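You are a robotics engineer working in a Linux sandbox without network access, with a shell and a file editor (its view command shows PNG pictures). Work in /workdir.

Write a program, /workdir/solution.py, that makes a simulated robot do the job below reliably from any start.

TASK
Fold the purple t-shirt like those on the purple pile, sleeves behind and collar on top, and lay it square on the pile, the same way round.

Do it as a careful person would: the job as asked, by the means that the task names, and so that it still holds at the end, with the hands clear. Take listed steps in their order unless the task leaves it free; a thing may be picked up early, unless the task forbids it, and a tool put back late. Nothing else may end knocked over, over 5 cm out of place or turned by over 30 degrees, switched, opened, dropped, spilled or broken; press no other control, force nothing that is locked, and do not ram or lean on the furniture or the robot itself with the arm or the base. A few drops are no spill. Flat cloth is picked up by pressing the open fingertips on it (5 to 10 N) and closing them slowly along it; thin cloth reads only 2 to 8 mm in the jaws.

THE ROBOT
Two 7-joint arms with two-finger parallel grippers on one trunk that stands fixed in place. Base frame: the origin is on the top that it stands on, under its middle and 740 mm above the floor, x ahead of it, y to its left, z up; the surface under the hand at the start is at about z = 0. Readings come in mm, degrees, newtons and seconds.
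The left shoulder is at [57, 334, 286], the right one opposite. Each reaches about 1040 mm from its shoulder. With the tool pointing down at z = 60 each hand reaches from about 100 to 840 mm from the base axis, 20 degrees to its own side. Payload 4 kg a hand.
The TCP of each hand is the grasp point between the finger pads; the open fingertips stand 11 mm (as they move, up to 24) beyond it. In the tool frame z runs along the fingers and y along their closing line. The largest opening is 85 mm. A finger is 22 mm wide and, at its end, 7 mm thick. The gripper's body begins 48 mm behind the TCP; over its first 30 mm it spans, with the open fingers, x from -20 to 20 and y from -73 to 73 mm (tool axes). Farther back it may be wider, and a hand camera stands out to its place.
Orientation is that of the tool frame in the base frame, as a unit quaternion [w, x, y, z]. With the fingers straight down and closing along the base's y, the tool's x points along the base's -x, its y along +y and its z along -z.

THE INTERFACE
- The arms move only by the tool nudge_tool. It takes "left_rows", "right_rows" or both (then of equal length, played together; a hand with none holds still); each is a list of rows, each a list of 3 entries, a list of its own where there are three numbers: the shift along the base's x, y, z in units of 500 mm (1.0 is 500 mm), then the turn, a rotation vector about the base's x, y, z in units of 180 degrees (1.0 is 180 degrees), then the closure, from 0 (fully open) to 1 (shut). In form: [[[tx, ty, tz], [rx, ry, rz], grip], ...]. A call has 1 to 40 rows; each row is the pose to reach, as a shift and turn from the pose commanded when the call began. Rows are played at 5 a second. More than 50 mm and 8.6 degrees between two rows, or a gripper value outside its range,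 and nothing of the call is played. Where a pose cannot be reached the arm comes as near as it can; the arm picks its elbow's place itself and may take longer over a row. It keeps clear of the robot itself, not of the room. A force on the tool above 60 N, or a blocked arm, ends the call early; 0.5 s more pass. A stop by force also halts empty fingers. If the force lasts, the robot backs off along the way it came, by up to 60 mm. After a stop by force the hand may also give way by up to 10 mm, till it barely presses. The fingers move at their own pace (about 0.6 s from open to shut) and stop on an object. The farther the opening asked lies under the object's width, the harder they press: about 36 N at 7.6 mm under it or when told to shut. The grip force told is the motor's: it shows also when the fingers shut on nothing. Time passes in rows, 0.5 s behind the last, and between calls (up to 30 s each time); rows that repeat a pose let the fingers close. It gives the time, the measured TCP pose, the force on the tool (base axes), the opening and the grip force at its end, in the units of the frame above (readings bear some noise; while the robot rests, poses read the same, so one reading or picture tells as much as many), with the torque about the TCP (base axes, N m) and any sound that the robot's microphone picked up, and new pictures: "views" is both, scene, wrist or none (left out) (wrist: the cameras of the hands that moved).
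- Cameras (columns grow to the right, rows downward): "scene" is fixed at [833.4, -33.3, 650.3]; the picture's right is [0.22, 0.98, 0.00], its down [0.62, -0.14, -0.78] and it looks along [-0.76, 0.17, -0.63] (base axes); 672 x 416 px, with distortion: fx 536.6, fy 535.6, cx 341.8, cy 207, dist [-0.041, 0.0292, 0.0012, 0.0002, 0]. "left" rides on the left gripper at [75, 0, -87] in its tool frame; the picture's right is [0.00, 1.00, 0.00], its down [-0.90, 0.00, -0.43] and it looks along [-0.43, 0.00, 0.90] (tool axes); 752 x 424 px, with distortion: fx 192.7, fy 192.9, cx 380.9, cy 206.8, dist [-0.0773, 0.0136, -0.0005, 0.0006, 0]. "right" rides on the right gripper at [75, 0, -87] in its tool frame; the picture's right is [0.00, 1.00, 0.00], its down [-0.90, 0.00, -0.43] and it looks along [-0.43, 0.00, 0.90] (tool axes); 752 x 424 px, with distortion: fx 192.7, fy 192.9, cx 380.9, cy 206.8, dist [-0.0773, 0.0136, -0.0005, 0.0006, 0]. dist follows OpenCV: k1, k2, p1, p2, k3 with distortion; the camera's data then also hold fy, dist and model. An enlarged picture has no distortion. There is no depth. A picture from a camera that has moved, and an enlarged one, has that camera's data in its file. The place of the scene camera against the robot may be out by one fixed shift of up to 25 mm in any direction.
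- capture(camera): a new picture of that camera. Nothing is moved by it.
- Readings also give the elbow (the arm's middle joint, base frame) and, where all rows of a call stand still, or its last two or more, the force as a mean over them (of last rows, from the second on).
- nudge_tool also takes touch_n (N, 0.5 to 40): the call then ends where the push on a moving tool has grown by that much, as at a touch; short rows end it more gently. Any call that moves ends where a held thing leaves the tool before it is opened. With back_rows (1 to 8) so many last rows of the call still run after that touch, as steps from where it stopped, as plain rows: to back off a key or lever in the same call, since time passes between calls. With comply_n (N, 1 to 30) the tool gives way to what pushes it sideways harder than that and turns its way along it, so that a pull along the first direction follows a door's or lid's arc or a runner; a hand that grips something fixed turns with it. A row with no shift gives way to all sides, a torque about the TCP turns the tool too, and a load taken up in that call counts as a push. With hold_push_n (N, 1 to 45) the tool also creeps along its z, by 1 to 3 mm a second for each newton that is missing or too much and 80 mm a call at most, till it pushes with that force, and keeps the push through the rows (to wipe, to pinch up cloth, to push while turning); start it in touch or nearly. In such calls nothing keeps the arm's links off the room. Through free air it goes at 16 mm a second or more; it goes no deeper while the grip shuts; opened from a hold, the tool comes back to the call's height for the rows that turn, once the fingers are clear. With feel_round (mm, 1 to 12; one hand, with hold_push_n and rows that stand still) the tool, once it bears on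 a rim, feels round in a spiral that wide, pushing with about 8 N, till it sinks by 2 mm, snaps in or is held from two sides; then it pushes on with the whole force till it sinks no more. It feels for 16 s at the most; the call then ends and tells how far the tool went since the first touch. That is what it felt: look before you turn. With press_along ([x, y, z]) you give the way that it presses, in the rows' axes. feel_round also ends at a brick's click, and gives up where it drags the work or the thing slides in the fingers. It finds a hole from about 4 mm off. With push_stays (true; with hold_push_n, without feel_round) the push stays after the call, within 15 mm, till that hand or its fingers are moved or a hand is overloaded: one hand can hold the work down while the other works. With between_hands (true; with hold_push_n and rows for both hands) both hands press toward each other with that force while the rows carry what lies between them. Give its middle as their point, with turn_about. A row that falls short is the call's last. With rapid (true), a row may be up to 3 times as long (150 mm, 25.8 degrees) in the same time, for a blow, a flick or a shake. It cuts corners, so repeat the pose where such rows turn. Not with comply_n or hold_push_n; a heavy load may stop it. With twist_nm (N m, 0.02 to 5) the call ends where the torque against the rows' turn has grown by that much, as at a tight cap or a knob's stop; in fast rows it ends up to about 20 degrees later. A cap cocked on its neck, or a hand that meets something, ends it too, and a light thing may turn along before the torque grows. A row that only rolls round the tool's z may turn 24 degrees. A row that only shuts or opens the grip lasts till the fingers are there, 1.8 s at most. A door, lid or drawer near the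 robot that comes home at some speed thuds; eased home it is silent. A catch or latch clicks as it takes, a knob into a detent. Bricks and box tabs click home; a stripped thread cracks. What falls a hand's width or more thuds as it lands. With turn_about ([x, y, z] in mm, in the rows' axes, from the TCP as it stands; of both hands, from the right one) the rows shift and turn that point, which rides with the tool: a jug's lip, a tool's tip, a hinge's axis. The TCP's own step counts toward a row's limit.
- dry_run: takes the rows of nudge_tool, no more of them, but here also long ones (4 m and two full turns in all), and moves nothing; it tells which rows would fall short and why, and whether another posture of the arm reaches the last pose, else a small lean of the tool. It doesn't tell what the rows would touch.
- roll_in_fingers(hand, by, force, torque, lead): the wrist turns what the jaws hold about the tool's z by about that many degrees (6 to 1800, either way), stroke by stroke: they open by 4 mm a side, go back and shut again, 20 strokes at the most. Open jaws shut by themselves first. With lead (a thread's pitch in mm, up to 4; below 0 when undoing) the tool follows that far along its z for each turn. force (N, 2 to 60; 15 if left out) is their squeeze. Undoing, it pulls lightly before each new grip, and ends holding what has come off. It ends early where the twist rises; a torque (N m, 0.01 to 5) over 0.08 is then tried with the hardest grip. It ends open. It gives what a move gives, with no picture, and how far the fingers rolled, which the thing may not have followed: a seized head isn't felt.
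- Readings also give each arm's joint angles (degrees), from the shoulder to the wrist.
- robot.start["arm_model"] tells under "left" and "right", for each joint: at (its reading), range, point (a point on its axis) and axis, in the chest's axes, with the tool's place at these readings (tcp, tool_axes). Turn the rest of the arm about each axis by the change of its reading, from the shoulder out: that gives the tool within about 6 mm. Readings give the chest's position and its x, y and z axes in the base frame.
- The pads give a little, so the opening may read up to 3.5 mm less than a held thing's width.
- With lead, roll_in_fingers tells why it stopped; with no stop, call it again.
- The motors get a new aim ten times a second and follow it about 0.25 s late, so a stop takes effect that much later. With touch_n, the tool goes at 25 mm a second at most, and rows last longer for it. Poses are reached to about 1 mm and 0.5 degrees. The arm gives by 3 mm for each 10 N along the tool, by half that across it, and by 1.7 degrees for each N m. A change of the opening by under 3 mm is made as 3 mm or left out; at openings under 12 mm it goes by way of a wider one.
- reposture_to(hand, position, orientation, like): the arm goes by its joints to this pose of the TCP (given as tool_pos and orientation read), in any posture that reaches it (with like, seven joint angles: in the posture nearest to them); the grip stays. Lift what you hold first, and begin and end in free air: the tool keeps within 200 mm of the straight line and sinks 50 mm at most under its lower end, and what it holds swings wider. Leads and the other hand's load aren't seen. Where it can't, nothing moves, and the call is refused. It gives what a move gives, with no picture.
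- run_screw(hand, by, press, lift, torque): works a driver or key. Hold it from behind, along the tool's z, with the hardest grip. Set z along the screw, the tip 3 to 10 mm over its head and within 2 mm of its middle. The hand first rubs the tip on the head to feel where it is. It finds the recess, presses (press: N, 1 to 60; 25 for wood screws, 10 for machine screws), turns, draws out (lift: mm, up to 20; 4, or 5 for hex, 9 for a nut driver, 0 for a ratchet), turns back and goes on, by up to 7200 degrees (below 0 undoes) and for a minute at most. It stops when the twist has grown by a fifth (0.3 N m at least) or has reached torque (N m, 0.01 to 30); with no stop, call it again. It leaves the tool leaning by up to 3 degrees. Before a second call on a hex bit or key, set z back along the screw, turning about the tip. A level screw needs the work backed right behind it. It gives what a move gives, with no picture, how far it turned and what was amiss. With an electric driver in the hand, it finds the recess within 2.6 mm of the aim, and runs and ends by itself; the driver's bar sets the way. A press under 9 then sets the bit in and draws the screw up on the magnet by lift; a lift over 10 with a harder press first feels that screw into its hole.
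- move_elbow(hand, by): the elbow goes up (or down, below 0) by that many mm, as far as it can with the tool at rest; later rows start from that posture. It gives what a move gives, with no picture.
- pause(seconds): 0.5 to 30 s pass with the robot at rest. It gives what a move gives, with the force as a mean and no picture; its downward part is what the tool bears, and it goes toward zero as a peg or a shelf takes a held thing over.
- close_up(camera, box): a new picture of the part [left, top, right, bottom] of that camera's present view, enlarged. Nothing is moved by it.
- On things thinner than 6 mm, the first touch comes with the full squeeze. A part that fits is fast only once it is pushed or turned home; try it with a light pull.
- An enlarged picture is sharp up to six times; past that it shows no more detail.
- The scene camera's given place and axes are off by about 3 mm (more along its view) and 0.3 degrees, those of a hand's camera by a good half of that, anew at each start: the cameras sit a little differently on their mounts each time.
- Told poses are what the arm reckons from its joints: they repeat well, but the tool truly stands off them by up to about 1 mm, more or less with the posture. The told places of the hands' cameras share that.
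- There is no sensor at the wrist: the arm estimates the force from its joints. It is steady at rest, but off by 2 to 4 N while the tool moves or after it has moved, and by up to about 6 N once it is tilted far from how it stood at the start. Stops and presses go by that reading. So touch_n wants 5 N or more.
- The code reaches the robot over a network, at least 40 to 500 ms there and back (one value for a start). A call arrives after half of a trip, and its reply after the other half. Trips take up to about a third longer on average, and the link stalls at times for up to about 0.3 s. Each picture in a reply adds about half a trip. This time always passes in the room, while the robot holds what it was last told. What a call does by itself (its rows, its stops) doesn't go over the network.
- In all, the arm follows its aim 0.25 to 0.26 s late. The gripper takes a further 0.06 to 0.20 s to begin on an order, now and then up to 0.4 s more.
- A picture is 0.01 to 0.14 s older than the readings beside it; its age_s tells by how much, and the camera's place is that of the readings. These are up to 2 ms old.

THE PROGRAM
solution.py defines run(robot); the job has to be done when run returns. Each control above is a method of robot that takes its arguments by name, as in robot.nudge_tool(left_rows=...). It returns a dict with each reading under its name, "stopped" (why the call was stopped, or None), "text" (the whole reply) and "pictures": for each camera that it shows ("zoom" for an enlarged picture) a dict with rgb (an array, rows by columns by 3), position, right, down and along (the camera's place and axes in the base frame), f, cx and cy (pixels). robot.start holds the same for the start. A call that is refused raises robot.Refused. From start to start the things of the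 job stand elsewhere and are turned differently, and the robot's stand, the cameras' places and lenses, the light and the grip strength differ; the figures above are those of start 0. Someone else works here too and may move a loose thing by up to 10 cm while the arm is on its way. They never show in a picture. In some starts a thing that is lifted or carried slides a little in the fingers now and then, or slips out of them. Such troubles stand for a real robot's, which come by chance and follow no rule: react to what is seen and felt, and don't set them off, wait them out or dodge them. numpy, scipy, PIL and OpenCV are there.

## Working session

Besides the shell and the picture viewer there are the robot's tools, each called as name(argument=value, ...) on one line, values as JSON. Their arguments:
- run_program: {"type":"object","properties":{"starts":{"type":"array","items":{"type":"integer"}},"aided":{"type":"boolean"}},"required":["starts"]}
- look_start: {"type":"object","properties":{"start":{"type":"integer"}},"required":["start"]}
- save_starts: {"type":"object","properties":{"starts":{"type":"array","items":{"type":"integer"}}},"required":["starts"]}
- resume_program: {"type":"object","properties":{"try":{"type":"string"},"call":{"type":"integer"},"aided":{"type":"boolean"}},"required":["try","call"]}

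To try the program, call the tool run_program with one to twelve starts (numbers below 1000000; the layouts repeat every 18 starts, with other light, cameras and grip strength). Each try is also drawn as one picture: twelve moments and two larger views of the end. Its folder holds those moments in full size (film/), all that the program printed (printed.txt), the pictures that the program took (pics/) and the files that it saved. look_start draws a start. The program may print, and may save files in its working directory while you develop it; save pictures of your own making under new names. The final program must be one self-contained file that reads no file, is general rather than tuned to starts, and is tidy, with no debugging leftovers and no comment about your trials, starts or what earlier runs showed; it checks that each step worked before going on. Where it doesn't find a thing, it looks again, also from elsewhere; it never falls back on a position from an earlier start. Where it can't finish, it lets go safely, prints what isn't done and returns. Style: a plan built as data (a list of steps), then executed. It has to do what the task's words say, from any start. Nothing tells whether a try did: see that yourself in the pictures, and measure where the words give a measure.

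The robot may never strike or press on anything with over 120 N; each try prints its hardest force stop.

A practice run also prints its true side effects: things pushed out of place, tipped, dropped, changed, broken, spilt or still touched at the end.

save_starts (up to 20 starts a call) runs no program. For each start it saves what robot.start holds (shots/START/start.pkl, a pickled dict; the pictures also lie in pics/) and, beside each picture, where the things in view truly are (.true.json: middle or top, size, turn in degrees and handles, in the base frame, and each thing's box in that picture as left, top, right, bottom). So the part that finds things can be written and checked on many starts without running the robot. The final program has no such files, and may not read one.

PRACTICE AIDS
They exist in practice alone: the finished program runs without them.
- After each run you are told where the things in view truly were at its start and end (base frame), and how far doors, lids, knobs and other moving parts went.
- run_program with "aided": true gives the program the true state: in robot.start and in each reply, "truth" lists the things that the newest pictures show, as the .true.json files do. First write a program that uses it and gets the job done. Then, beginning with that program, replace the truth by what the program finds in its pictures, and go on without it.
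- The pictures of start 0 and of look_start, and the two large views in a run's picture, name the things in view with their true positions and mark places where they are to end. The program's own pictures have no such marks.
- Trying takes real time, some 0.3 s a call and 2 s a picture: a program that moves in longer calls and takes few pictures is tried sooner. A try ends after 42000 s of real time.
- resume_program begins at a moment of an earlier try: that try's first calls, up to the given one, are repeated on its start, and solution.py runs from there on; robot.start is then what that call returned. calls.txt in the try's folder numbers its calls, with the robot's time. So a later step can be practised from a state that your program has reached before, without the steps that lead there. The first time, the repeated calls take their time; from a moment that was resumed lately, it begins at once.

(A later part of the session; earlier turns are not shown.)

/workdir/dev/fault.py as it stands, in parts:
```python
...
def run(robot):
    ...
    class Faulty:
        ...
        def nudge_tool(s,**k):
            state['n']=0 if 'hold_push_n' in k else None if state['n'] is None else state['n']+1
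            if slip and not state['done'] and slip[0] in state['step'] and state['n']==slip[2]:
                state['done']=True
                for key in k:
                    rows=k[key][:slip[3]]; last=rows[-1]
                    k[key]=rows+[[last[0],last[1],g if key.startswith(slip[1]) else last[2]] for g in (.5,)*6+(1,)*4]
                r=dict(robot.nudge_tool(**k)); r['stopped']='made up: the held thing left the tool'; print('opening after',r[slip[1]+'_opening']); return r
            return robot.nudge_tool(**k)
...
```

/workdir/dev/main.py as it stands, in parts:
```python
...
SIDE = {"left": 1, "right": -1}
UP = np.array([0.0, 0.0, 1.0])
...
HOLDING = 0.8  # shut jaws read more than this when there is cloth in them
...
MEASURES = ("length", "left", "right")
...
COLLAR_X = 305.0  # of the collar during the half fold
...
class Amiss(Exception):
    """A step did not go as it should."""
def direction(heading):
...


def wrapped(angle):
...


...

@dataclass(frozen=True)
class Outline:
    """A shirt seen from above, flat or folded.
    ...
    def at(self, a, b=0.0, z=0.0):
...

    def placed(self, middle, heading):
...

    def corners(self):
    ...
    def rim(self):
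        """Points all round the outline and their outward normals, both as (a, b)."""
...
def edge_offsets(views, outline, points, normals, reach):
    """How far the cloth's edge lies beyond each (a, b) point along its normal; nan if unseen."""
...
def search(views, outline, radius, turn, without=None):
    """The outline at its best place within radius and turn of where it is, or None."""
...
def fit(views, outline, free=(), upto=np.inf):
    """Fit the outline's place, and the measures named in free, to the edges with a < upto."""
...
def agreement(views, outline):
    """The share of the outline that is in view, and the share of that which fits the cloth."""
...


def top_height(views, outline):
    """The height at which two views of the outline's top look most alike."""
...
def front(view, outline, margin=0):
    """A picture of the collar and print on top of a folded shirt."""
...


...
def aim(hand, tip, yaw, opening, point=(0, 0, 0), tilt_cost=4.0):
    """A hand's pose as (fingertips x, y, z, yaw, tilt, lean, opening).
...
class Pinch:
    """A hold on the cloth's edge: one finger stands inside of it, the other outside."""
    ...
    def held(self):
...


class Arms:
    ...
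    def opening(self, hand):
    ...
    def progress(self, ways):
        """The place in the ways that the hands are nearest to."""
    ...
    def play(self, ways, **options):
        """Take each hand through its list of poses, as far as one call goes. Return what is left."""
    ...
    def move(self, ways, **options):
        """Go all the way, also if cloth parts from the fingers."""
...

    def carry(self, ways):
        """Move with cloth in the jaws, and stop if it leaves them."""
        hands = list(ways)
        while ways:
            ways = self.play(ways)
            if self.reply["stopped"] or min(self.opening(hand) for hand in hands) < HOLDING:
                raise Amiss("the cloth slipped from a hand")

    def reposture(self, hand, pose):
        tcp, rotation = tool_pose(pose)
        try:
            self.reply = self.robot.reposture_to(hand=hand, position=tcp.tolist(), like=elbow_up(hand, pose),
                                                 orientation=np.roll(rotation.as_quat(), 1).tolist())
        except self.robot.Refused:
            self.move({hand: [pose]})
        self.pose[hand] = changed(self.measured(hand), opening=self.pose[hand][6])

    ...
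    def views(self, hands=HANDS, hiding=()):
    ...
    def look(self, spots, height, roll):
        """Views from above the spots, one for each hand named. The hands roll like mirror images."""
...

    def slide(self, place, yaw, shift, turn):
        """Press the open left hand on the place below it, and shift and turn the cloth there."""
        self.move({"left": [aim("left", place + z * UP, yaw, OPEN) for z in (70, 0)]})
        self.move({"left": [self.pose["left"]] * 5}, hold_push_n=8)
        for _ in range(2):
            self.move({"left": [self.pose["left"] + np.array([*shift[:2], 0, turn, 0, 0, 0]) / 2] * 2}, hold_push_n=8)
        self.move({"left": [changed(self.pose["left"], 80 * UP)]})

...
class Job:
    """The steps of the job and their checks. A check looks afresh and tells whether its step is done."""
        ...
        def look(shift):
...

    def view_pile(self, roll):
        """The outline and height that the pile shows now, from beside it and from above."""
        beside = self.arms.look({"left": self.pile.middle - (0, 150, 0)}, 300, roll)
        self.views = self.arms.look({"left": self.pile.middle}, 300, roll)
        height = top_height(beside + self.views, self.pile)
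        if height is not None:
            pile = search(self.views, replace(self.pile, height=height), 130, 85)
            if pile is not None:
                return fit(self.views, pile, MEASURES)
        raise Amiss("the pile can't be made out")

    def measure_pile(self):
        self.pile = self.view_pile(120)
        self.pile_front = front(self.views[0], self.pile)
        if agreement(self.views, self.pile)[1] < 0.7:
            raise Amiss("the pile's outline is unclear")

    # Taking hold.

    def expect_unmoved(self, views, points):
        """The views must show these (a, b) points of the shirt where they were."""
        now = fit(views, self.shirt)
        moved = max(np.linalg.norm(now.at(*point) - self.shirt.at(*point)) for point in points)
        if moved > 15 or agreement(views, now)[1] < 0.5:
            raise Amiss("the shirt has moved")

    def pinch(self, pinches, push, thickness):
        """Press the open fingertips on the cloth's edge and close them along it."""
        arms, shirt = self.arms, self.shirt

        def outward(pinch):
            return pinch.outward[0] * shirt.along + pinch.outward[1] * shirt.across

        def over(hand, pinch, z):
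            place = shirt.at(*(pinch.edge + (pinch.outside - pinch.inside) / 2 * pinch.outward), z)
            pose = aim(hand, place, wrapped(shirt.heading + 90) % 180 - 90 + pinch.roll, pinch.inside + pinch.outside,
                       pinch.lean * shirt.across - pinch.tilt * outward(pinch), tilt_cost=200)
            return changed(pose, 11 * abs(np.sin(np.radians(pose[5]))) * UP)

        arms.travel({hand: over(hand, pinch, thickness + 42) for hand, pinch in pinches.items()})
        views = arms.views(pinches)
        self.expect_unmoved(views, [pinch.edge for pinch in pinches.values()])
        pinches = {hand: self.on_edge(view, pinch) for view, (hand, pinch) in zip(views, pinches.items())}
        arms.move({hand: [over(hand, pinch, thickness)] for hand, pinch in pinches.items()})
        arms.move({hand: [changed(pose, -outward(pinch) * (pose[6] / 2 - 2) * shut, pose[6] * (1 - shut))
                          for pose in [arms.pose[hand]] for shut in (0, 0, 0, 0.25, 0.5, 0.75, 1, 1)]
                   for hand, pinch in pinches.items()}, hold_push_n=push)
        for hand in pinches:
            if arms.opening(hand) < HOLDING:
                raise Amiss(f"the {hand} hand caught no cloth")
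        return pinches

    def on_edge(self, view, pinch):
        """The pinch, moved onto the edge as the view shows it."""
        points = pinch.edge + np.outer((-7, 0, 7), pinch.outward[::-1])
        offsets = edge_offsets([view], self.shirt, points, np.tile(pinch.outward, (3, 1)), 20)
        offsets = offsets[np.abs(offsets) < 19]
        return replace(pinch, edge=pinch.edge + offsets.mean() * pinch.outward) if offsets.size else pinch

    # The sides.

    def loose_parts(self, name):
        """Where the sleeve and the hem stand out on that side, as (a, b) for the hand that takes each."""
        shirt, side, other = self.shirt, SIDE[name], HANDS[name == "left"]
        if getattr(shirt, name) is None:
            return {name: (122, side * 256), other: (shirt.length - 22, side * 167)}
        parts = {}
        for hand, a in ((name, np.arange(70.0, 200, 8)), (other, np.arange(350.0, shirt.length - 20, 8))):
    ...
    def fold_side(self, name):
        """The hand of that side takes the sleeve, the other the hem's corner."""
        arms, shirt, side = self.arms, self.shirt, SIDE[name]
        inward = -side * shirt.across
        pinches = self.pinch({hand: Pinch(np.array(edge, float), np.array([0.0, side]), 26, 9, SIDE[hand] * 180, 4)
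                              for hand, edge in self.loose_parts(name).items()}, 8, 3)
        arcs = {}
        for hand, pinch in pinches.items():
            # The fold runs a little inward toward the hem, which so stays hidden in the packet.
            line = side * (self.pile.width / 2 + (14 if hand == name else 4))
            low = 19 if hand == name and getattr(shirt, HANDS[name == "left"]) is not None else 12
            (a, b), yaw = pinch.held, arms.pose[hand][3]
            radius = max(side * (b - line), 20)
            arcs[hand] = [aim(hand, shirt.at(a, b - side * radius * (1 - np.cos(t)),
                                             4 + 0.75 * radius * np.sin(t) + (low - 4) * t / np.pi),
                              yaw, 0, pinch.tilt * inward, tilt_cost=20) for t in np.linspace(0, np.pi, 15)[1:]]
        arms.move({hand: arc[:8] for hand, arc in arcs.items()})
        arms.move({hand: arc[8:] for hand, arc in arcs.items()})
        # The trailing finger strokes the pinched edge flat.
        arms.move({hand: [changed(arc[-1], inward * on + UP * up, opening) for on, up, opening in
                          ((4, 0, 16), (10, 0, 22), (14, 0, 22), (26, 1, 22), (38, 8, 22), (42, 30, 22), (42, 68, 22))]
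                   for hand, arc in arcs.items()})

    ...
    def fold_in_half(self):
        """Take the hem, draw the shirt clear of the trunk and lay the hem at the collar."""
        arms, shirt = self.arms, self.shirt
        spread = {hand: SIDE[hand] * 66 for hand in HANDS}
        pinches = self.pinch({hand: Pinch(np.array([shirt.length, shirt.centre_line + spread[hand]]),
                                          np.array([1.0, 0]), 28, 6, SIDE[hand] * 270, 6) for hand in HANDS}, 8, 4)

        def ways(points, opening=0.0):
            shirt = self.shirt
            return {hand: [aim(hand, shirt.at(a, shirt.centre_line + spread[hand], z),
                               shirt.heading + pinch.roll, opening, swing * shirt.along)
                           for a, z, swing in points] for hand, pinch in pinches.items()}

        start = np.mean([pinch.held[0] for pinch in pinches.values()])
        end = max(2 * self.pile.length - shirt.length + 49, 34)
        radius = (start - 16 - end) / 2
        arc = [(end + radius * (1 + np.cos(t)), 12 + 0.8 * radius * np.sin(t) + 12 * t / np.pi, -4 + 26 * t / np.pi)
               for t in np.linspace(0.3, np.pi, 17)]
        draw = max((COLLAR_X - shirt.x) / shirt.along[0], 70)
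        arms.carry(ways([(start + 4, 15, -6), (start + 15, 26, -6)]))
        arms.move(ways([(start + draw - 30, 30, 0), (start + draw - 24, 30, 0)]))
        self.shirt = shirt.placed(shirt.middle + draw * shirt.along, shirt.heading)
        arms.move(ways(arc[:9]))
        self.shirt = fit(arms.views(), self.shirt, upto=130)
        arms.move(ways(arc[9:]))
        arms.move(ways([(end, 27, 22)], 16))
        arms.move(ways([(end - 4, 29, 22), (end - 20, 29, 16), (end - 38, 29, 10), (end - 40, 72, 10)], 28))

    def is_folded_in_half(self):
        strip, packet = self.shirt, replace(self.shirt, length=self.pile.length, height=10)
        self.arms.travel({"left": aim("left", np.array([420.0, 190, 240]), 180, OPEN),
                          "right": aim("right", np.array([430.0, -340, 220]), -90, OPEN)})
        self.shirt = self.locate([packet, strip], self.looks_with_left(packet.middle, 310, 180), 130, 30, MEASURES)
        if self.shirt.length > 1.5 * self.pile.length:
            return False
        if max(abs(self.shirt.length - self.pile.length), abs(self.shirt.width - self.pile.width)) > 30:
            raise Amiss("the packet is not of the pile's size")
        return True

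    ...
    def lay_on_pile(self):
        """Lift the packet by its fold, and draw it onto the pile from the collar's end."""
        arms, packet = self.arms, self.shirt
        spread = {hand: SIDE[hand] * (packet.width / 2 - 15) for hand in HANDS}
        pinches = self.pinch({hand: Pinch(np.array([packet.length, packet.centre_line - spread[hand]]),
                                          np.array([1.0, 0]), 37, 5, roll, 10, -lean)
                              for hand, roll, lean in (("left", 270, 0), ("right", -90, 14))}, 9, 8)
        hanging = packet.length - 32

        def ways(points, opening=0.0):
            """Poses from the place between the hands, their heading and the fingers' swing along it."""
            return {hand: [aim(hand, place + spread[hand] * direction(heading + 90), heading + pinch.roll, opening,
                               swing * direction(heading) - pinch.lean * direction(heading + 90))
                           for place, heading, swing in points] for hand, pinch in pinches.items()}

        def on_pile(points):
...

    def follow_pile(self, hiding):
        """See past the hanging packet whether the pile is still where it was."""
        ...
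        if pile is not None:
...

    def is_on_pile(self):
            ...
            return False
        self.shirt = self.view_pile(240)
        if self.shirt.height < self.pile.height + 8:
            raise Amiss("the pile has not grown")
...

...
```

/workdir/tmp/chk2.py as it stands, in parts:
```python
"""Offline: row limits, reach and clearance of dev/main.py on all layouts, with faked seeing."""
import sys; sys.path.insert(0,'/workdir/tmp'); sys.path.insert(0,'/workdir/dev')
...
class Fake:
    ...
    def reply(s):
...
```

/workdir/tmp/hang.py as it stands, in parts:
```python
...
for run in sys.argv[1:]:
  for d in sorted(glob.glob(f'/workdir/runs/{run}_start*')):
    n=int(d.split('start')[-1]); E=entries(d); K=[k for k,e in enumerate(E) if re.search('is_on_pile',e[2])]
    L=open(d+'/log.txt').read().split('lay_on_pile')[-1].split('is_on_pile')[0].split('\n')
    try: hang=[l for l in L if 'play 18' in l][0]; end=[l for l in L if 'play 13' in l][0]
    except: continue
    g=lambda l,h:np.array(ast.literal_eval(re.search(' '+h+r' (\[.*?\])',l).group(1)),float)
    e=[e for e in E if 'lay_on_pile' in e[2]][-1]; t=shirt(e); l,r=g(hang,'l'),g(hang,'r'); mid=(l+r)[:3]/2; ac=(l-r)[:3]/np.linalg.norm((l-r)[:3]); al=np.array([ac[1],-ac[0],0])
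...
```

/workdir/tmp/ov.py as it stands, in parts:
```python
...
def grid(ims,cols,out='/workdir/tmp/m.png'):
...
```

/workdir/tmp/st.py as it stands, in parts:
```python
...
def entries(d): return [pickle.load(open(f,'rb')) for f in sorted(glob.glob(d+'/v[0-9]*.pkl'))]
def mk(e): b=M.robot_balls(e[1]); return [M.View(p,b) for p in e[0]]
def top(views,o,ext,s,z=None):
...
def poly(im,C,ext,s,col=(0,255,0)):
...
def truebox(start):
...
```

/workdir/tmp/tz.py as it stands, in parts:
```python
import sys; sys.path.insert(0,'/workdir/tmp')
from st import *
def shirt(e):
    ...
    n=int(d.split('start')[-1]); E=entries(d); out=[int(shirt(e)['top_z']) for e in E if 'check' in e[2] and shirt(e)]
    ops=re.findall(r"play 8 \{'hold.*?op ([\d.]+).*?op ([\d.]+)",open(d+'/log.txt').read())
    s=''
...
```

```bash
cd /workdir; cat > tmp/pin.py <<'E'
import sys,os; sys.path.insert(0,'/workdir/tmp')
from tz import *
import ast
H={int(l.split()[0]):[float(x) for x in re.findall(r'-?\d+\.?\d*',l)] for l in open('/workdir/tmp/hang.txt')}
ims=[]
for run in sys.argv[1:]:
  for d in sorted(glob.glob(f'/workdir/runs/{run}_start*')):
    n=int(d.split('start')[-1])
    if n not in H: continue
    E=entries(d); e=[e for e in E if 'lay_on_pile' in e[2]][-2]; P=M.Outline(**e[3]); V=mk(e); t=shirt(e)
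    L=open(d+'/log.txt').read().split('lay_on_pile')[-1].split('is_on_pile')[0].split('\n')
    k=[i for i,l in enumerate(L) if 'hold_push' in l][0]
    g=lambda l,h:np.array(ast.literal_eval(re.search(' '+h+r' (\[.*?\])',l).group(1)),float)
    cor=[(g(L[k-1],h)[:3]-g(L[k-3],h)[:3])@P.along for h in 'lr']
    f=lambda p:[int(round(v)) for v in ((p-P.at(P.length))@P.along,(p-P.at(0,P.centre_line))@P.across,p[2])]
    C=sorted([f(p) for p in t['corners']],key=lambda c:(c[0]<-115,c[1]))[:2]
    v=H[n]; print(n,'corr L %.0f R %.0f'%tuple(cor),'true fold corners L,R',C,'op',re.findall(r'op ([\d.]+)',L[k]),'F',re.findall(r'F (\[.*?\])',L[k]),'z',re.findall(r'err \[.*?, .*?, (.*?)\]',L[k]),'hem z L %d R %d neckb %d'%(v[16],v[13],v[9]))
    if n in (65,41,54,43,47,56):
        ext=(P.length-80,P.length+40,-130,130)
        for w in V: im=top([w],P,ext,0.4); poly(im,P.corners(),ext,0.4); cv2.putText(im,str(n),(5,18),0,0.55,(0,0,255),1); ims.append(im)
grid(ims,2)
E
python tmp/pin.py 011 012
```

```text
37 corr L -1 R -1 true fold corners L,R [[-8, -93, 9], [-2, 94, 4]] op ['6.8', '7.6'] F ['[-4, -1, 10]', '[-3, -4, 8]'] z ['-2.6', '-3.5'] hem z L -187 R -189 neckb 7
39 corr L 2 R -3 true fold corners L,R [[-7, -92, 18], [-5, 91, 10]] op ['7.6', '8.4'] F ['[-4, -1, 8]', '[-4, 0, 9]'] z ['-2.0', '-4.2'] hem z L -187 R -186 neckb -8
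40 corr L -1 R -4 true fold corners L,R [[-3, -86, 19], [-5, 91, 8]] op ['7.2', '7.7'] F ['[0, -1, 9]', '[0, 1, 9]'] z ['-1.3', '-3.7'] hem z L -191 R -189 neckb 0
41 corr L -6 R -7 true fold corners L,R [[-9, -84, 20], [-6, 82, 7]] op ['7.2', '7.9'] F ['[-2, -3, 9]', '[-3, 0, 8]'] z ['-2.5', '-4.4'] hem z L -190 R -179 neckb -10
42 corr L -3 R -7 true fold corners L,R [[-9, -93, 24], [-7, 94, 8]] op ['8.1', '8.5'] F ['[-3, -2, 10]', '[-1, -1, 9]'] z ['-2.4', '-2.1'] hem z L -187 R -192 neckb -1
43 corr L -4 R 0 true fold corners L,R [[-11, -92, 10], [-2, 91, 18]] op ['7.6', '7.6'] F ['[-3, 1, 9]', '[-4, 0, 7]'] z ['-1.8', '-4.7'] hem z L -181 R -189 neckb 16
44 corr L -4 R -1 true fold corners L,R [[-8, -94, 9], [-5, 89, 11]] op ['7.1', '8.1'] F ['[-5, 1, 8]', '[-2, 0, 7]'] z ['-0.9', '-4.9'] hem z L -179 R -182 neckb 8
46 corr L 6 R 3 true fold corners L,R [[0, -93, 15], [0, 92, 15]] op ['7.5', '8.5'] F ['[-3, 2, 8]', '[-2, 1, 9]'] z ['-2.3', '-3.3'] hem z L -186 R -180 neckb -2
47 corr L -3 R -6 true fold corners L,R [[-3, -85, 19], [-9, 91, 23]] op ['7.9', '7.6'] F ['[-2, 1, 10]', '[-3, 0, 6]'] z ['-1.6', '-3.0'] hem z L -189 R -180 neckb -5
48 corr L 2 R 0 true fold corners L,R [[1, -86, 16], [-2, 92, 6]] op ['7.1', '7.1'] F ['[-4, 0, 9]', '[-2, 2, 9]'] z ['-1.3', '-2.4'] hem z L -183 R -187 neckb -1
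50 corr L 0 R -3 true fold corners L,R [[-5, -85, 12], [-7, 93, 23]] op ['6.9', '8.4'] F ['[-4, -2, 9]', '[-2, 2, 10]'] z ['-2.0', '-3.9'] hem z L -191 R -189 neckb 3
53 corr L -4 R 4 true fold corners L,R [[-3, -88, 10], [0, 89, 6]] op ['7.2', '8.0'] F ['[-2, -1, 10]', '[-2, -1, 8]'] z ['-2.1', '-4.5'] hem z L -187 R -190 neckb 7
54 corr L -4 R 3 true fold corners L,R [[-4, -85, 18], [-1, 81, 21]] op ['8.1', '7.8'] F ['[-6, 0, 8]', '[-4, 1, 8]'] z ['-3.1', '-4.9'] hem z L -177 R -187 neckb 9
56 corr L -1 R 4 true fold corners L,R [[-1, -88, 12], [0, 90, 7]] op ['7.1', '6.1'] F ['[2, -1, 10]', '[-2, 1, 7]'] z ['-1.8', '-2.5'] hem z L -192 R -190 neckb 18
59 corr L 1 R -3 true fold corners L,R [[-2, -84, 18], [-7, 91, 22]] op ['8.1', '8.4'] F ['[-3, 0, 9]', '[-5, -1, 8]'] z ['-1.9', '-2.7'] hem z L -191 R -184 neckb 7
62 corr L 0 R -3 true fold corners L,R [[-5, -96, 14], [-6, 94, 8]] op ['6.5', '7.2'] F ['[-4, 0, 9]', '[-1, -1, 6]'] z ['-1.7', '-4.6'] hem z L -184 R -184 neckb -9
63 corr L -4 R -2 true fold corners L,R [[-3, -90, 18], [-5, 88, 6]] op ['7.9', '7.2'] F ['[-3, -1, 10]', '[-2, 1, 7]'] z ['-1.8', '-4.8'] hem z L -187 R -182 neckb 3
64 corr L -1 R -14 true fold corners L,R [[-4, -82, 19], [-21, 88, 34]] op ['4.8', '8.5'] F ['[-1, -1, 7]', '[-3, 3, 8]'] z ['-5.3', '-4.2'] hem z L 30 R -177 neckb -9
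65 corr L -2 R -15 true fold corners L,R [[-4, -82, 18], [-22, 91, 10]] op ['7.2', '8.8'] F ['[-2, 0, 7]', '[0, -2, 8]'] z ['-1.6', '-3.5'] hem z L -190 R -170 neckb -15
67 corr L -2 R 1 true fold corners L,R [[-3, -87, 21], [0, 92, 7]] op ['7.5', '7.2'] F ['[-2, -2, 8]', '[0, 2, 10]'] z ['-1.2', '-4.0'] hem z L -178 R -188 neckb 9
69 corr L 0 R -2 true fold corners L,R [[-3, -84, 12], [-3, 93, 24]] op ['7.9', '8.4'] F ['[-2, 0, 10]', '[-4, 1, 9]'] z ['-2.7', '-2.3'] hem z L -190 R -190 neckb -5
```

View /workdir/tmp/m.png

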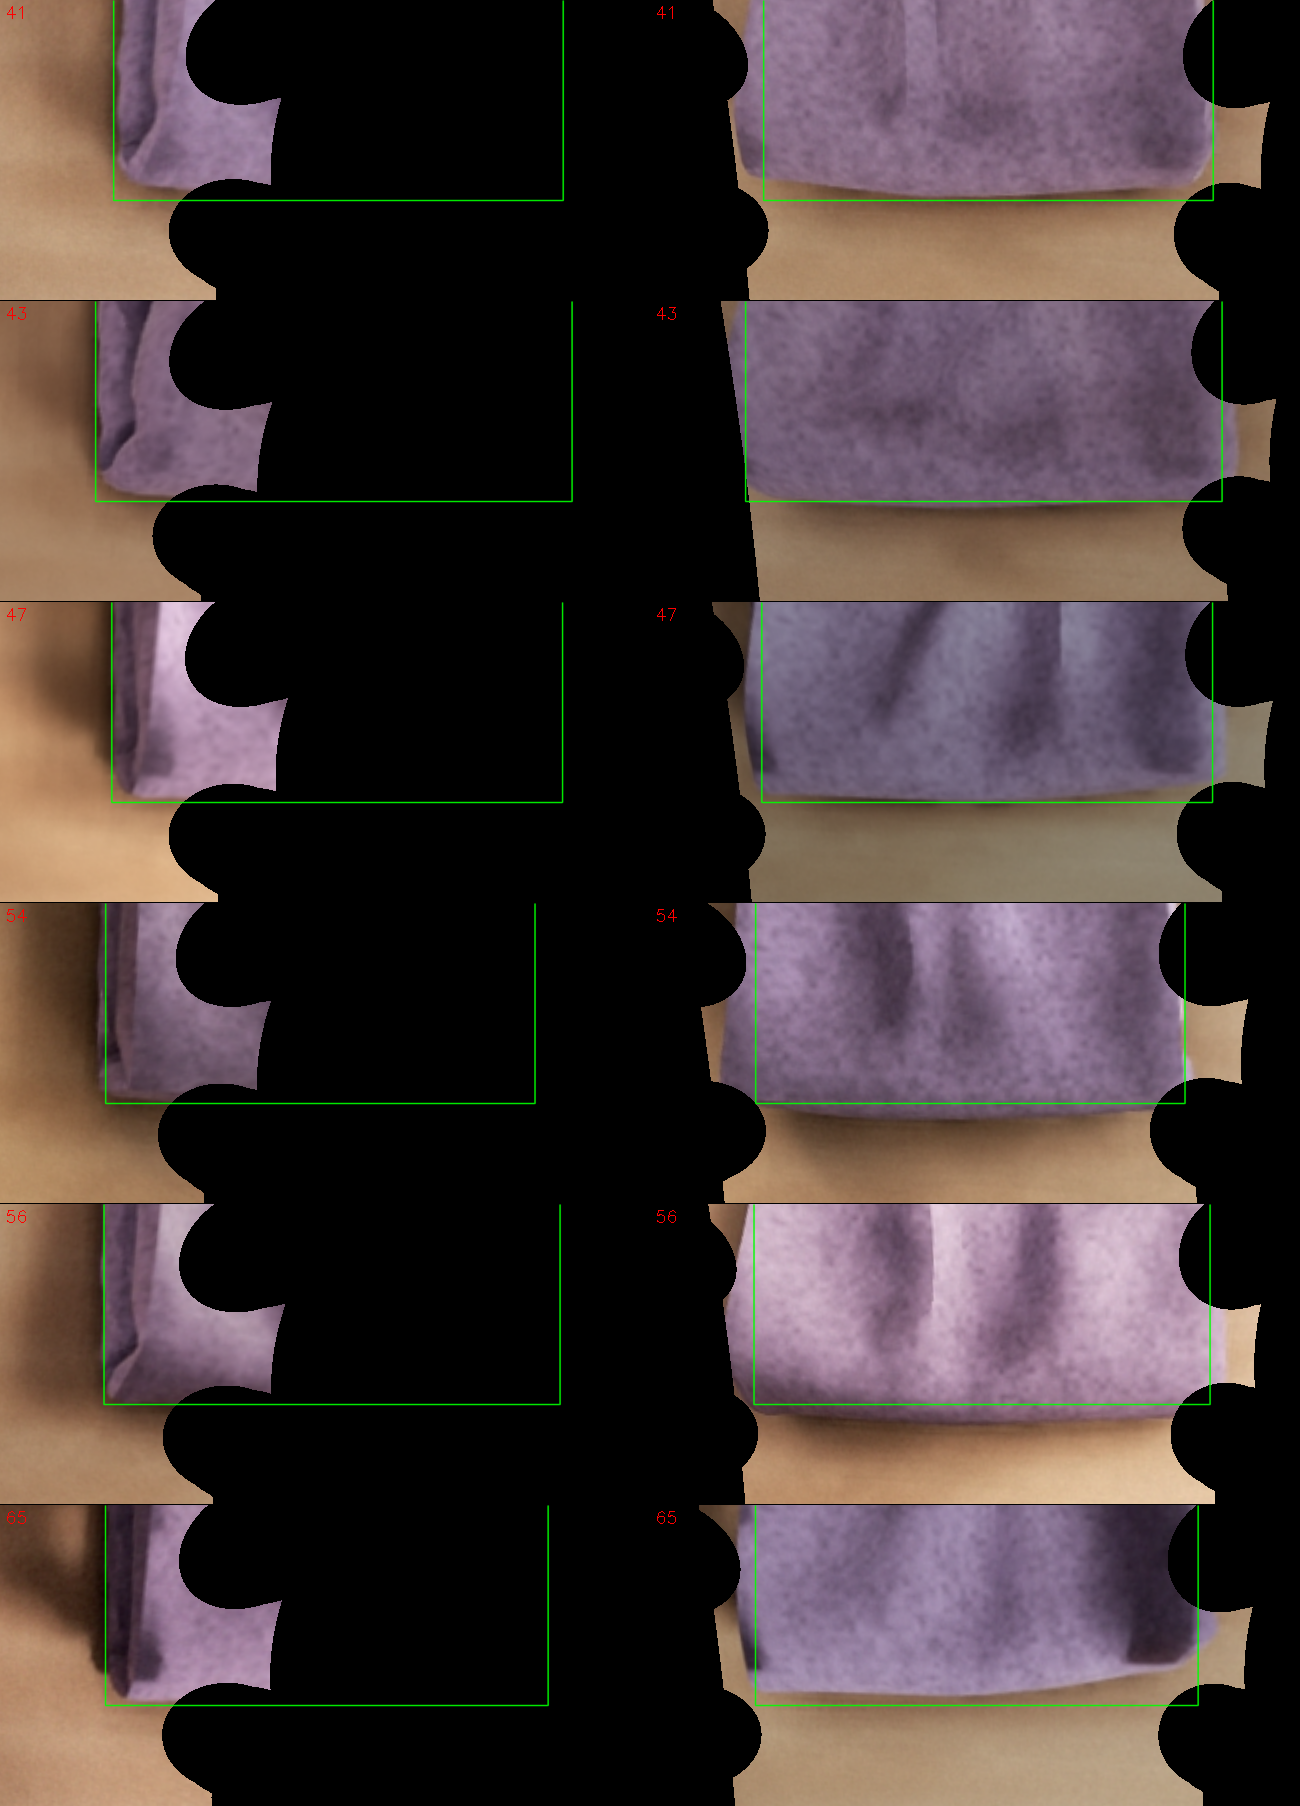

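```bash
cd /workdir; python - <<'E'
import re,glob,collections
R=collections.defaultdict(list); stops=collections.Counter()
for d in glob.glob('runs/011*')+[f'runs/012_start{n}' for n in (54,55,56,59,61,63,65,67,69)]:
    st=None;k=None
    for l in open(d+'/log.txt'):
        w=l.split()
        if w[1] not in('play','views','=>','EXC'): st=w[1];k=None
        if w[1]=='play':
            k=0 if 'hold_push' in l else None if k is None else k+1
            if 'left the tool' in l: stops[st]+=1
            if k is not None and st.startswith('fold') and k<5: R[st,k].append([float(x) for x in re.findall(r'op ([\d.]+)',l)])
import numpy as np
for k,v in R.items(): v=np.array(v); print(k,len(v),v.min(0),v.max(0))
print(stops)
E
cat > tmp/f.py <<'E'
import sys; sys.path.insert(0,'/workdir/tmp')
from tz import *
ims=[]
for n,stage,k in ((70,'side_is',0),(62,'side_is.*right',0),(64,'is_folded_in',0),(55,'is_on_pile',0),(61,'is_on_pile',0),(65,'is_folded_in',0)):
    e=[e for e in entries(f'/workdir/runs/012_start{n}') if re.search(stage,e[2])][k]; o=M.Outline(**e[3]); o=replace(o,height=5)
    ext=(-80,500,-290,290); im=top(mk(e),o,ext,1.1); cv2.putText(im,str(n),(5,18),0,0.55,(0,0,255),1); ims.append(im)
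grid(ims,3)
E
python tmp/f.py
```

```text
("fold_side('left',)", 0) 21 [1.5 2.3] [3.6 4.6]
("fold_side('left',)", 1) 21 [1.5 2.3] [3.3 4.6]
("fold_side('left',)", 2) 21 [1.5 2.3] [3.3 4.6]
("fold_side('left',)", 3) 21 [21.5 21.5] [22.6 22.5]
("fold_side('right',)", 0) 21 [1.9 2.3] [3.3 3.6]
("fold_side('right',)", 1) 21 [1.5 2.3] [3.2 3.6]
("fold_side('right',)", 2) 21 [1.5 2.3] [3.1 3.6]
("fold_side('right',)", 3) 21 [21.6 21.5] [22.6 22.4]
('fold_in_half', 0) 21 [3.6 2.9] [8.3 8.1]
('fold_in_half', 1) 21 [3.6 2.9] [8.3 8.1]
('fold_in_half', 2) 21 [3.6 2.9] [8.3 8.1]
('fold_in_half', 3) 21 [3.6 2.9] [8.3 8.5]
('fold_in_half', 4) 21 [3.6 2.9] [8.1 8.5]
Counter({'turn_round': 15, 'lay_on_pile': 2})
```

View /workdir/tmp/m.png

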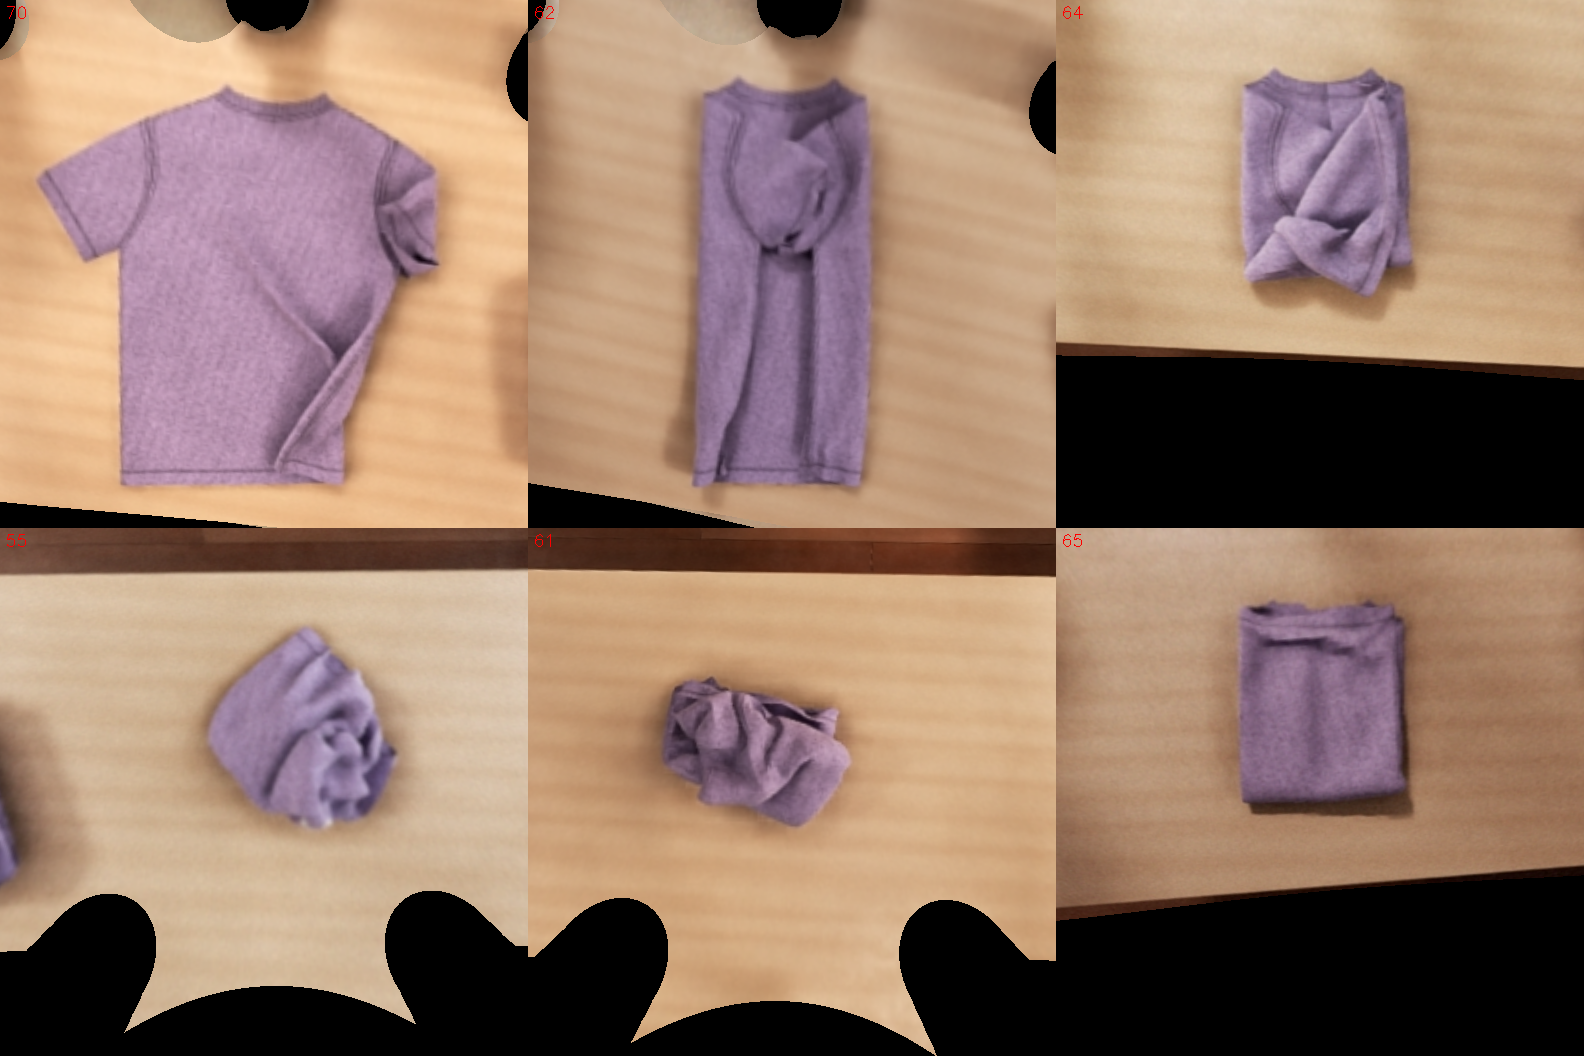

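```bash
cd /workdir; cat > tmp/stick.py <<'E'
import sys,os; sys.path.insert(0,'/workdir/tmp')
from tz import *
from scipy.ndimage import median_filter
for run in sys.argv[1:]:
  for d in sorted(glob.glob(f'/workdir/runs/{run}_start*')):
    n=int(d.split('start')[-1]); E=[e for e in entries(d) if 'is_on_pile' in e[2]]
    if not E or E[-1][3]['height']<50: continue
    e=E[-1]; V=mk(e); P=M.Outline(**e[4]); top_=replace(P,height=P.height+24); pts,nrm=P.rim()
    off=M.edge_offsets(V,top_,pts,nrm,50); m=median_filter(np.nan_to_num(off),3,mode='wrap'); k=m.argmax()
    fr=M.front(mk([e for e in entries(d) if 'measure_pile' in e[2]][-1])[0],P)
    h=M.top_height(mk(E[-2])+V,P); S=replace(P,height=h); r=cv2.matchTemplate(M.front(V[0],S,50),fr,cv2.TM_CCOEFF_NORMED); _,sc,_,loc=cv2.minMaxLoc(r)
    t=shirt(e); dm=np.array(t['centre'])-truebox(n).middle if t else np.zeros(3)
    print(n,'seen %.2f'%np.isfinite(off).mean(),'max %.0f at'%m[k],pts[k].round(),'h',h-P.height,'print %.2f'%sc,'shift',2*np.array(loc)-50,'true mid',np.round([dm@P.along,dm@P.across]))
E
python tmp/stick.py 011 012
```

```text
37 seen 1.00 max 16 at [44. 87.] h 26.0 print 0.81 shift [-2  4] true mid [12. -2.]
39 seen 1.00 max 10 at [12. 29.] h 28.0 print 0.85 shift [-8  4] true mid [11.  0.]
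40 seen 1.00 max 14 at [23. 84.] h 27.0 print 0.89 shift [-8  6] true mid [4. 6.]
41 seen 1.00 max 16 at [ 65. -90.] h 32.0 print 0.91 shift [0 0] true mid [16. -4.]
42 seen 1.00 max 16 at [34. 85.] h 28.0 print 0.93 shift [-2  6] true mid [13.  2.]
43 seen 1.00 max 12 at [33. 84.] h 28.0 print 0.94 shift [-12  12] true mid [10.  5.]
44 seen 1.00 max 12 at [219. -48.] h 28.0 print 0.92 shift [4 2] true mid [20.  1.]
46 seen 1.00 max 12 at [ 45. -88.] h 33.0 print 0.83 shift [-4  2] true mid [16. -3.]
47 seen 1.00 max 16 at [218. -63.] h 27.0 print 0.80 shift [ 6 -6] true mid [17. -2.]
48 seen 1.00 max 10 at [ 56. -92.] h 31.0 print 0.88 shift [-6  2] true mid [11. -3.]
50 seen 1.00 max 14 at [33. 83.] h 27.0 print 0.94 shift [-2  8] true mid [12.  2.]
53 seen 1.00 max 10 at [33. 83.] h 31.0 print 0.89 shift [4 4] true mid [17. -1.]
54 seen 1.00 max 16 at [32. 82.] h 33.0 print 0.88 shift [-6  6] true mid [11.  3.]
56 seen 1.00 max 22 at [43. 84.] h 30.0 print 0.84 shift [ 6 14] true mid [15.  3.]
59 seen 1.00 max 18 at [24. 86.] h 31.0 print 0.81 shift [-14  14] true mid [3. 3.]
62 seen 1.00 max 16 at [33. 82.] h 30.0 print 0.93 shift [-10  -6] true mid [ 7. -2.]
63 seen 1.00 max 8 at [ 57. -94.] h 27.0 print 0.76 shift [-4  2] true mid [16.  0.]
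64 seen 0.96 max 32 at [219.  40.] h 35.0 print 0.82 shift [-12   0] true mid [26. -5.]
65 seen 1.00 max 22 at [220. -49.] h 38.0 print 0.64 shift [  4 -16] true mid [27. -9.]
67 seen 1.00 max 14 at [43. 84.] h 30.0 print 0.90 shift [0 4] true mid [18. -3.]
69 seen 1.00 max 12 at [32. 83.] h 31.0 print 0.88 shift [-6  6] true mid [10.  2.]
```

```bash
cd /workdir; cp dev/main.py dev/main_v3.py; python - <<'E'
s=open('dev/main.py').read()
def rep(a,b):
    global s
    assert s.count(a)==1,(s.count(a),a); s=s.replace(a,b)
def between(a,b,new):
    global s
    i=s.index(a); j=s.index(b,i); s=s[:i]+new+s[j:]
between("    def carry(self, ways):","    def reposture(",'''    def carry(self, ways, start=0):
        """Follow the ways from start on, with cloth in the jaws. If that fails, go back to where they begin."""
        rest = {hand: way[start:] for hand, way in ways.items()}
        try:
            while rest:
                rest = self.play(rest)
                if self.reply["stopped"] or min(self.opening(hand) for hand in ways) < HOLDING:
                    raise Amiss("the cloth slipped from a hand")
        except Amiss:
            self.move({hand: way[self.progress(ways)::-1] for hand, way in ways.items()})
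            raise

''')
rep('''    def slide(self, place, yaw, shift, turn):''','''    def slide(self, place, yaw, shift, turn=0.0):''')
between("    def view_pile(self, roll):","    # Taking hold.",'''    def view_pile(self, roll):
        """The pile's outline at the height that its top has now, seen from beside it and from above."""
        beside = self.arms.look({"left": self.pile.middle - (0, 150, 0)}, 300, roll)
        self.views = self.arms.look({"left": self.pile.middle}, 300, roll)
        height = top_height(beside + self.views, self.pile)
        if height is None:
            raise Amiss("the pile's top can't be made out")
        return replace(self.pile, height=height)

    def measure_pile(self):
        top = self.view_pile(120)
        self.pile = fit(self.views, search(self.views, top, 130, 85) or top, MEASURES)
        self.pile_front = front(self.views[0], self.pile)
        if agreement(self.views, self.pile)[1] < 0.7:
            raise Amiss("the pile's outline is unclear")

''')
rep('''        arms.move({hand: [over(hand, pinch, thickness)] for hand, pinch in pinches.items()})
''','''        arms.move({hand: [over(hand, pinch, thickness + z) for z in (25, 0)] for hand, pinch in pinches.items()})
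''')
between("    def on_edge(self","    # The sides.",'''    def on_edge(self, view, pinch):
        """The pinch, moved onto the edge as the view shows it. The edge may lie well inside of where it belongs."""
        points = pinch.edge - 35 * pinch.outward + np.outer((-7, 0, 7), pinch.outward[::-1])
        offsets = edge_offsets([view], self.shirt, points, np.tile(pinch.outward, (3, 1)), 55)
        offsets = offsets[np.abs(offsets) < 54] - 35
        return replace(pinch, edge=pinch.edge + np.median(offsets) * pinch.outward) if offsets.size else pinch

''')
rep('''for t in np.linspace(0, np.pi, 15)[1:]]
        arms.move({hand: arc[:8] for hand, arc in arcs.items()})
        arms.move({hand: arc[8:] for hand, arc in arcs.items()})
''','''for t in np.linspace(0, np.pi, 15)]
        arms.carry({hand: arc[:9] for hand, arc in arcs.items()}, start=1)
        arms.carry(arcs, start=9)
''')
between("        arc = [(end + radius","        arms.move(ways([(end, 27, 22)], 16))",'''        arc = [(start - 8, 14, -4)]
        arc += [(end + radius * (1 + np.cos(t)), 12 + 0.8 * radius * np.sin(t) + 12 * t / np.pi, -4 + 26 * t / np.pi)
                for t in np.linspace(0.3, np.pi, 17)]
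        arms.carry(ways([(start + 4, 15, -6), (start + 15, 26, -6)]))
        draw = max((COLLAR_X - shirt.x) / shirt.along[0], 70)
        self.shirt = shirt.placed(shirt.middle + draw * shirt.along, shirt.heading)
        arms.carry(ways([(start - 30, 30, 0), (start - 24, 30, 0)]))
        arms.carry(ways(arc[:10]), start=1)
        self.shirt = fit(arms.views(), self.shirt, upto=130)
        arms.carry(ways(arc), start=10)
''')
between("        hanging = packet.length - 32","    def follow_pile(",'''        held = np.mean([pinch.held[0] for pinch in pinches.values()])
        hanging = held + 7

        def pose(hand, place, heading, rise, opening):
            """From the place between the hands, their heading, and the angle at which the cloth rises to them."""
            pinch, along, across = pinches[hand], direction(heading), direction(heading + 90)
            cloth = np.cos(np.radians(rise)) * along + np.sin(np.radians(rise)) * UP
            swing = np.interp(rise, (0, 90, 180), (-35, -15, 10))
            tip = place + spread[hand] * across + (pinch.held[0] - held) * cloth
            attitude = heading + pinch.roll, opening, swing * along - pinch.lean * across
            # At the end of its reach a hand can't swing back. Its rear finger then takes up cloth and stands lower.
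            lacking = aim(hand, tip, *attitude)[4] - swing
            return aim(hand, tip + lacking * (opening / 120 * UP - 0.3 * cloth), *attitude)

        def ways(points, opening=0.0):
            return {hand: [pose(hand, *point, opening) for point in points] for hand in pinches}

        def on_pile(points):
            pile = self.pile
            return [(pile.at(a, pile.centre_line + 4, pile.height + z), pile.heading, rise) for a, z, rise in points]

        end = held + 14 + (self.pile.length - packet.length) / 2
        first = end - hanging - 37
        heading = wrapped(packet.heading + 180)
        path = [(packet.at(held - hanging / 2 * (1 - np.cos(t)), packet.centre_line, 10 + (hanging + 60) * np.sin(t)),
                 heading, 180 - np.degrees(t)) for t in np.linspace(0, np.pi / 2, 12)]
        start, (goal, goal_heading, _) = path[-1][0], on_pile([(first, hanging + 33, 90)])[0]
        for t in np.linspace(0, 1, 19)[1:]:
            s = t * t * (3 - 2 * t)
            place = start + (goal - start) * (s, s, min(1, 3 * t)) + (60 * np.sin(np.pi * s), 0, 0)
            path.append((place, heading + (goal_heading - heading) * s, 90))
        arms.carry(ways(path[:12]), start=1)
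        arms.carry(ways(path), start=12)
        self.follow_pile([np.append(goal + b * self.pile.across - z * UP, 50)
                          for b in (-70, 0, 70) for z in np.linspace(20, hanging - 20, 5)])
        lay = [(first + a, hanging + z, 90) for a, z in ((0, 13), (0, -7), (25, -10), (50, -14), (78, -26))]
        lay += [(first + 78 + (end - first - 78) * (t + 0.15 * np.sin(np.pi * t)), 24 + (hanging - 50) * (1 - t),
                 90 * (1 - t)) for t in np.linspace(0, 1, 9)[1:]]
        self.shirt = replace(self.pile, height=self.pile.height + 20)
        arms.move(ways(on_pile(lay)))
        arms.move(ways(on_pile([(end, 26, 0)]), 20))
        arms.move(ways(on_pile([(end + on, z, 0) for on, z in ((4, 28), (20, 30), (40, 38), (45, 80))]), 36))

''')
between("        self.shirt = self.view_pile(240)\n        if self.shirt.height","@dataclass(frozen=True)\nclass Step",'''        self.find_on_pile()
        return True

    def find_on_pile(self):
        """Find the shirt on top of the pile by its collar and print, which must look like those under it."""
        top, margin = self.view_pile(240), 50
        if top.height < self.pile.height + 8:
            raise Amiss("the pile has not grown")
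        scores = cv2.matchTemplate(front(self.views[0], top, margin), self.pile_front, cv2.TM_CCOEFF_NORMED)
        _, score, _, place = cv2.minMaxLoc(scores)
        if score < 0.6:
            raise Amiss("the shirt does not look like those on the pile")
        x, y, _ = top.at(*(2 * np.array(place) - margin))
        self.shirt = replace(top, x=x, y=y)

    def square_up(self):
        if not self.is_square():
            self.arms.slide(self.shirt.middle + (self.shirt.height - 10) * UP, self.pile.heading + 240,
                            self.pile.middle - self.shirt.middle)
            self.find_on_pile()

    def is_square(self):
        beyond = edge_offsets(self.views, replace(self.pile, height=self.shirt.height - 5), *self.pile.rim(), 50)
        return median_filter(np.nan_to_num(beyond), 3).max() < 25


''')
open('dev/main.py','w').write(s)
E
awk 'length>120' dev/main.py
cat > tmp/oe.py <<'E'
"""old against new on_edge on all dumped pinch views"""
import sys; sys.path.insert(0,'/workdir/tmp')
from tz import *
import main_v3 as O
D=[]
for d in sorted(glob.glob('/workdir/runs/01[12]_start*')):
    seen=set()
    for e in entries(d):
        st=e[2]
        if not st.startswith(('fold_','lay_')) or st in seen: continue
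        seen.add(st); S=M.Outline(**e[3]); V=mk(e)
        if len(V)<2: continue
        if 'side' in st:
            name='left' if 'left' in st else 'right'; sd=M.SIDE[name]; P={h:((122,sd*256) if h==name else (S.length-22,sd*167),(0,sd)) for h in M.HANDS}
        elif 'half' in st: P={h:((S.length,S.centre_line+66*M.SIDE[h]),(1,0)) for h in M.HANDS}
        else: P={h:((S.length,S.centre_line-(S.width/2-15)*M.SIDE[h]),(1,0)) for h in M.HANDS}
        class J: shirt=S
        for v,h in zip(V,M.HANDS):
            p=M.Pinch(np.array(P[h][0],float),np.array(P[h][1],float),1,1,0,0)
            a,b=[(X.Job.on_edge(J,v,p).edge-p.edge)@p.outward for X in (O,M)]
            D.append((st,a,b))
            if abs(a-b)>2.5 or abs(b)>10: print(d[-2:],st,h,round(a,1),round(b,1))
for st in sorted({d[0] for d in D}): A=np.array([d[1:] for d in D if d[0]==st]); print(st,len(A),A.mean(0).round(1),A.std(0).round(1),(A==0).sum(0))
E
python tmp/oe.py
```

```text
55 lay_on_pile right -11.5 -11.5
64 lay_on_pile right -14.8 -14.5
65 lay_on_pile right -14.8 -14.5
67 lay_on_pile right 0.0 -43.5
fold_in_half 46 [-4.1 -4.1] [2.6 2.5] [3 3]
fold_side('left',) 48 [-2.1 -2. ] [2.1 2.1] [2 2]
fold_side('right',) 46 [0. 0.] [0. 0.] [46 46]
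lay_on_pile 46 [-2.3 -3. ] [4.1 7.3] [2 1]
```

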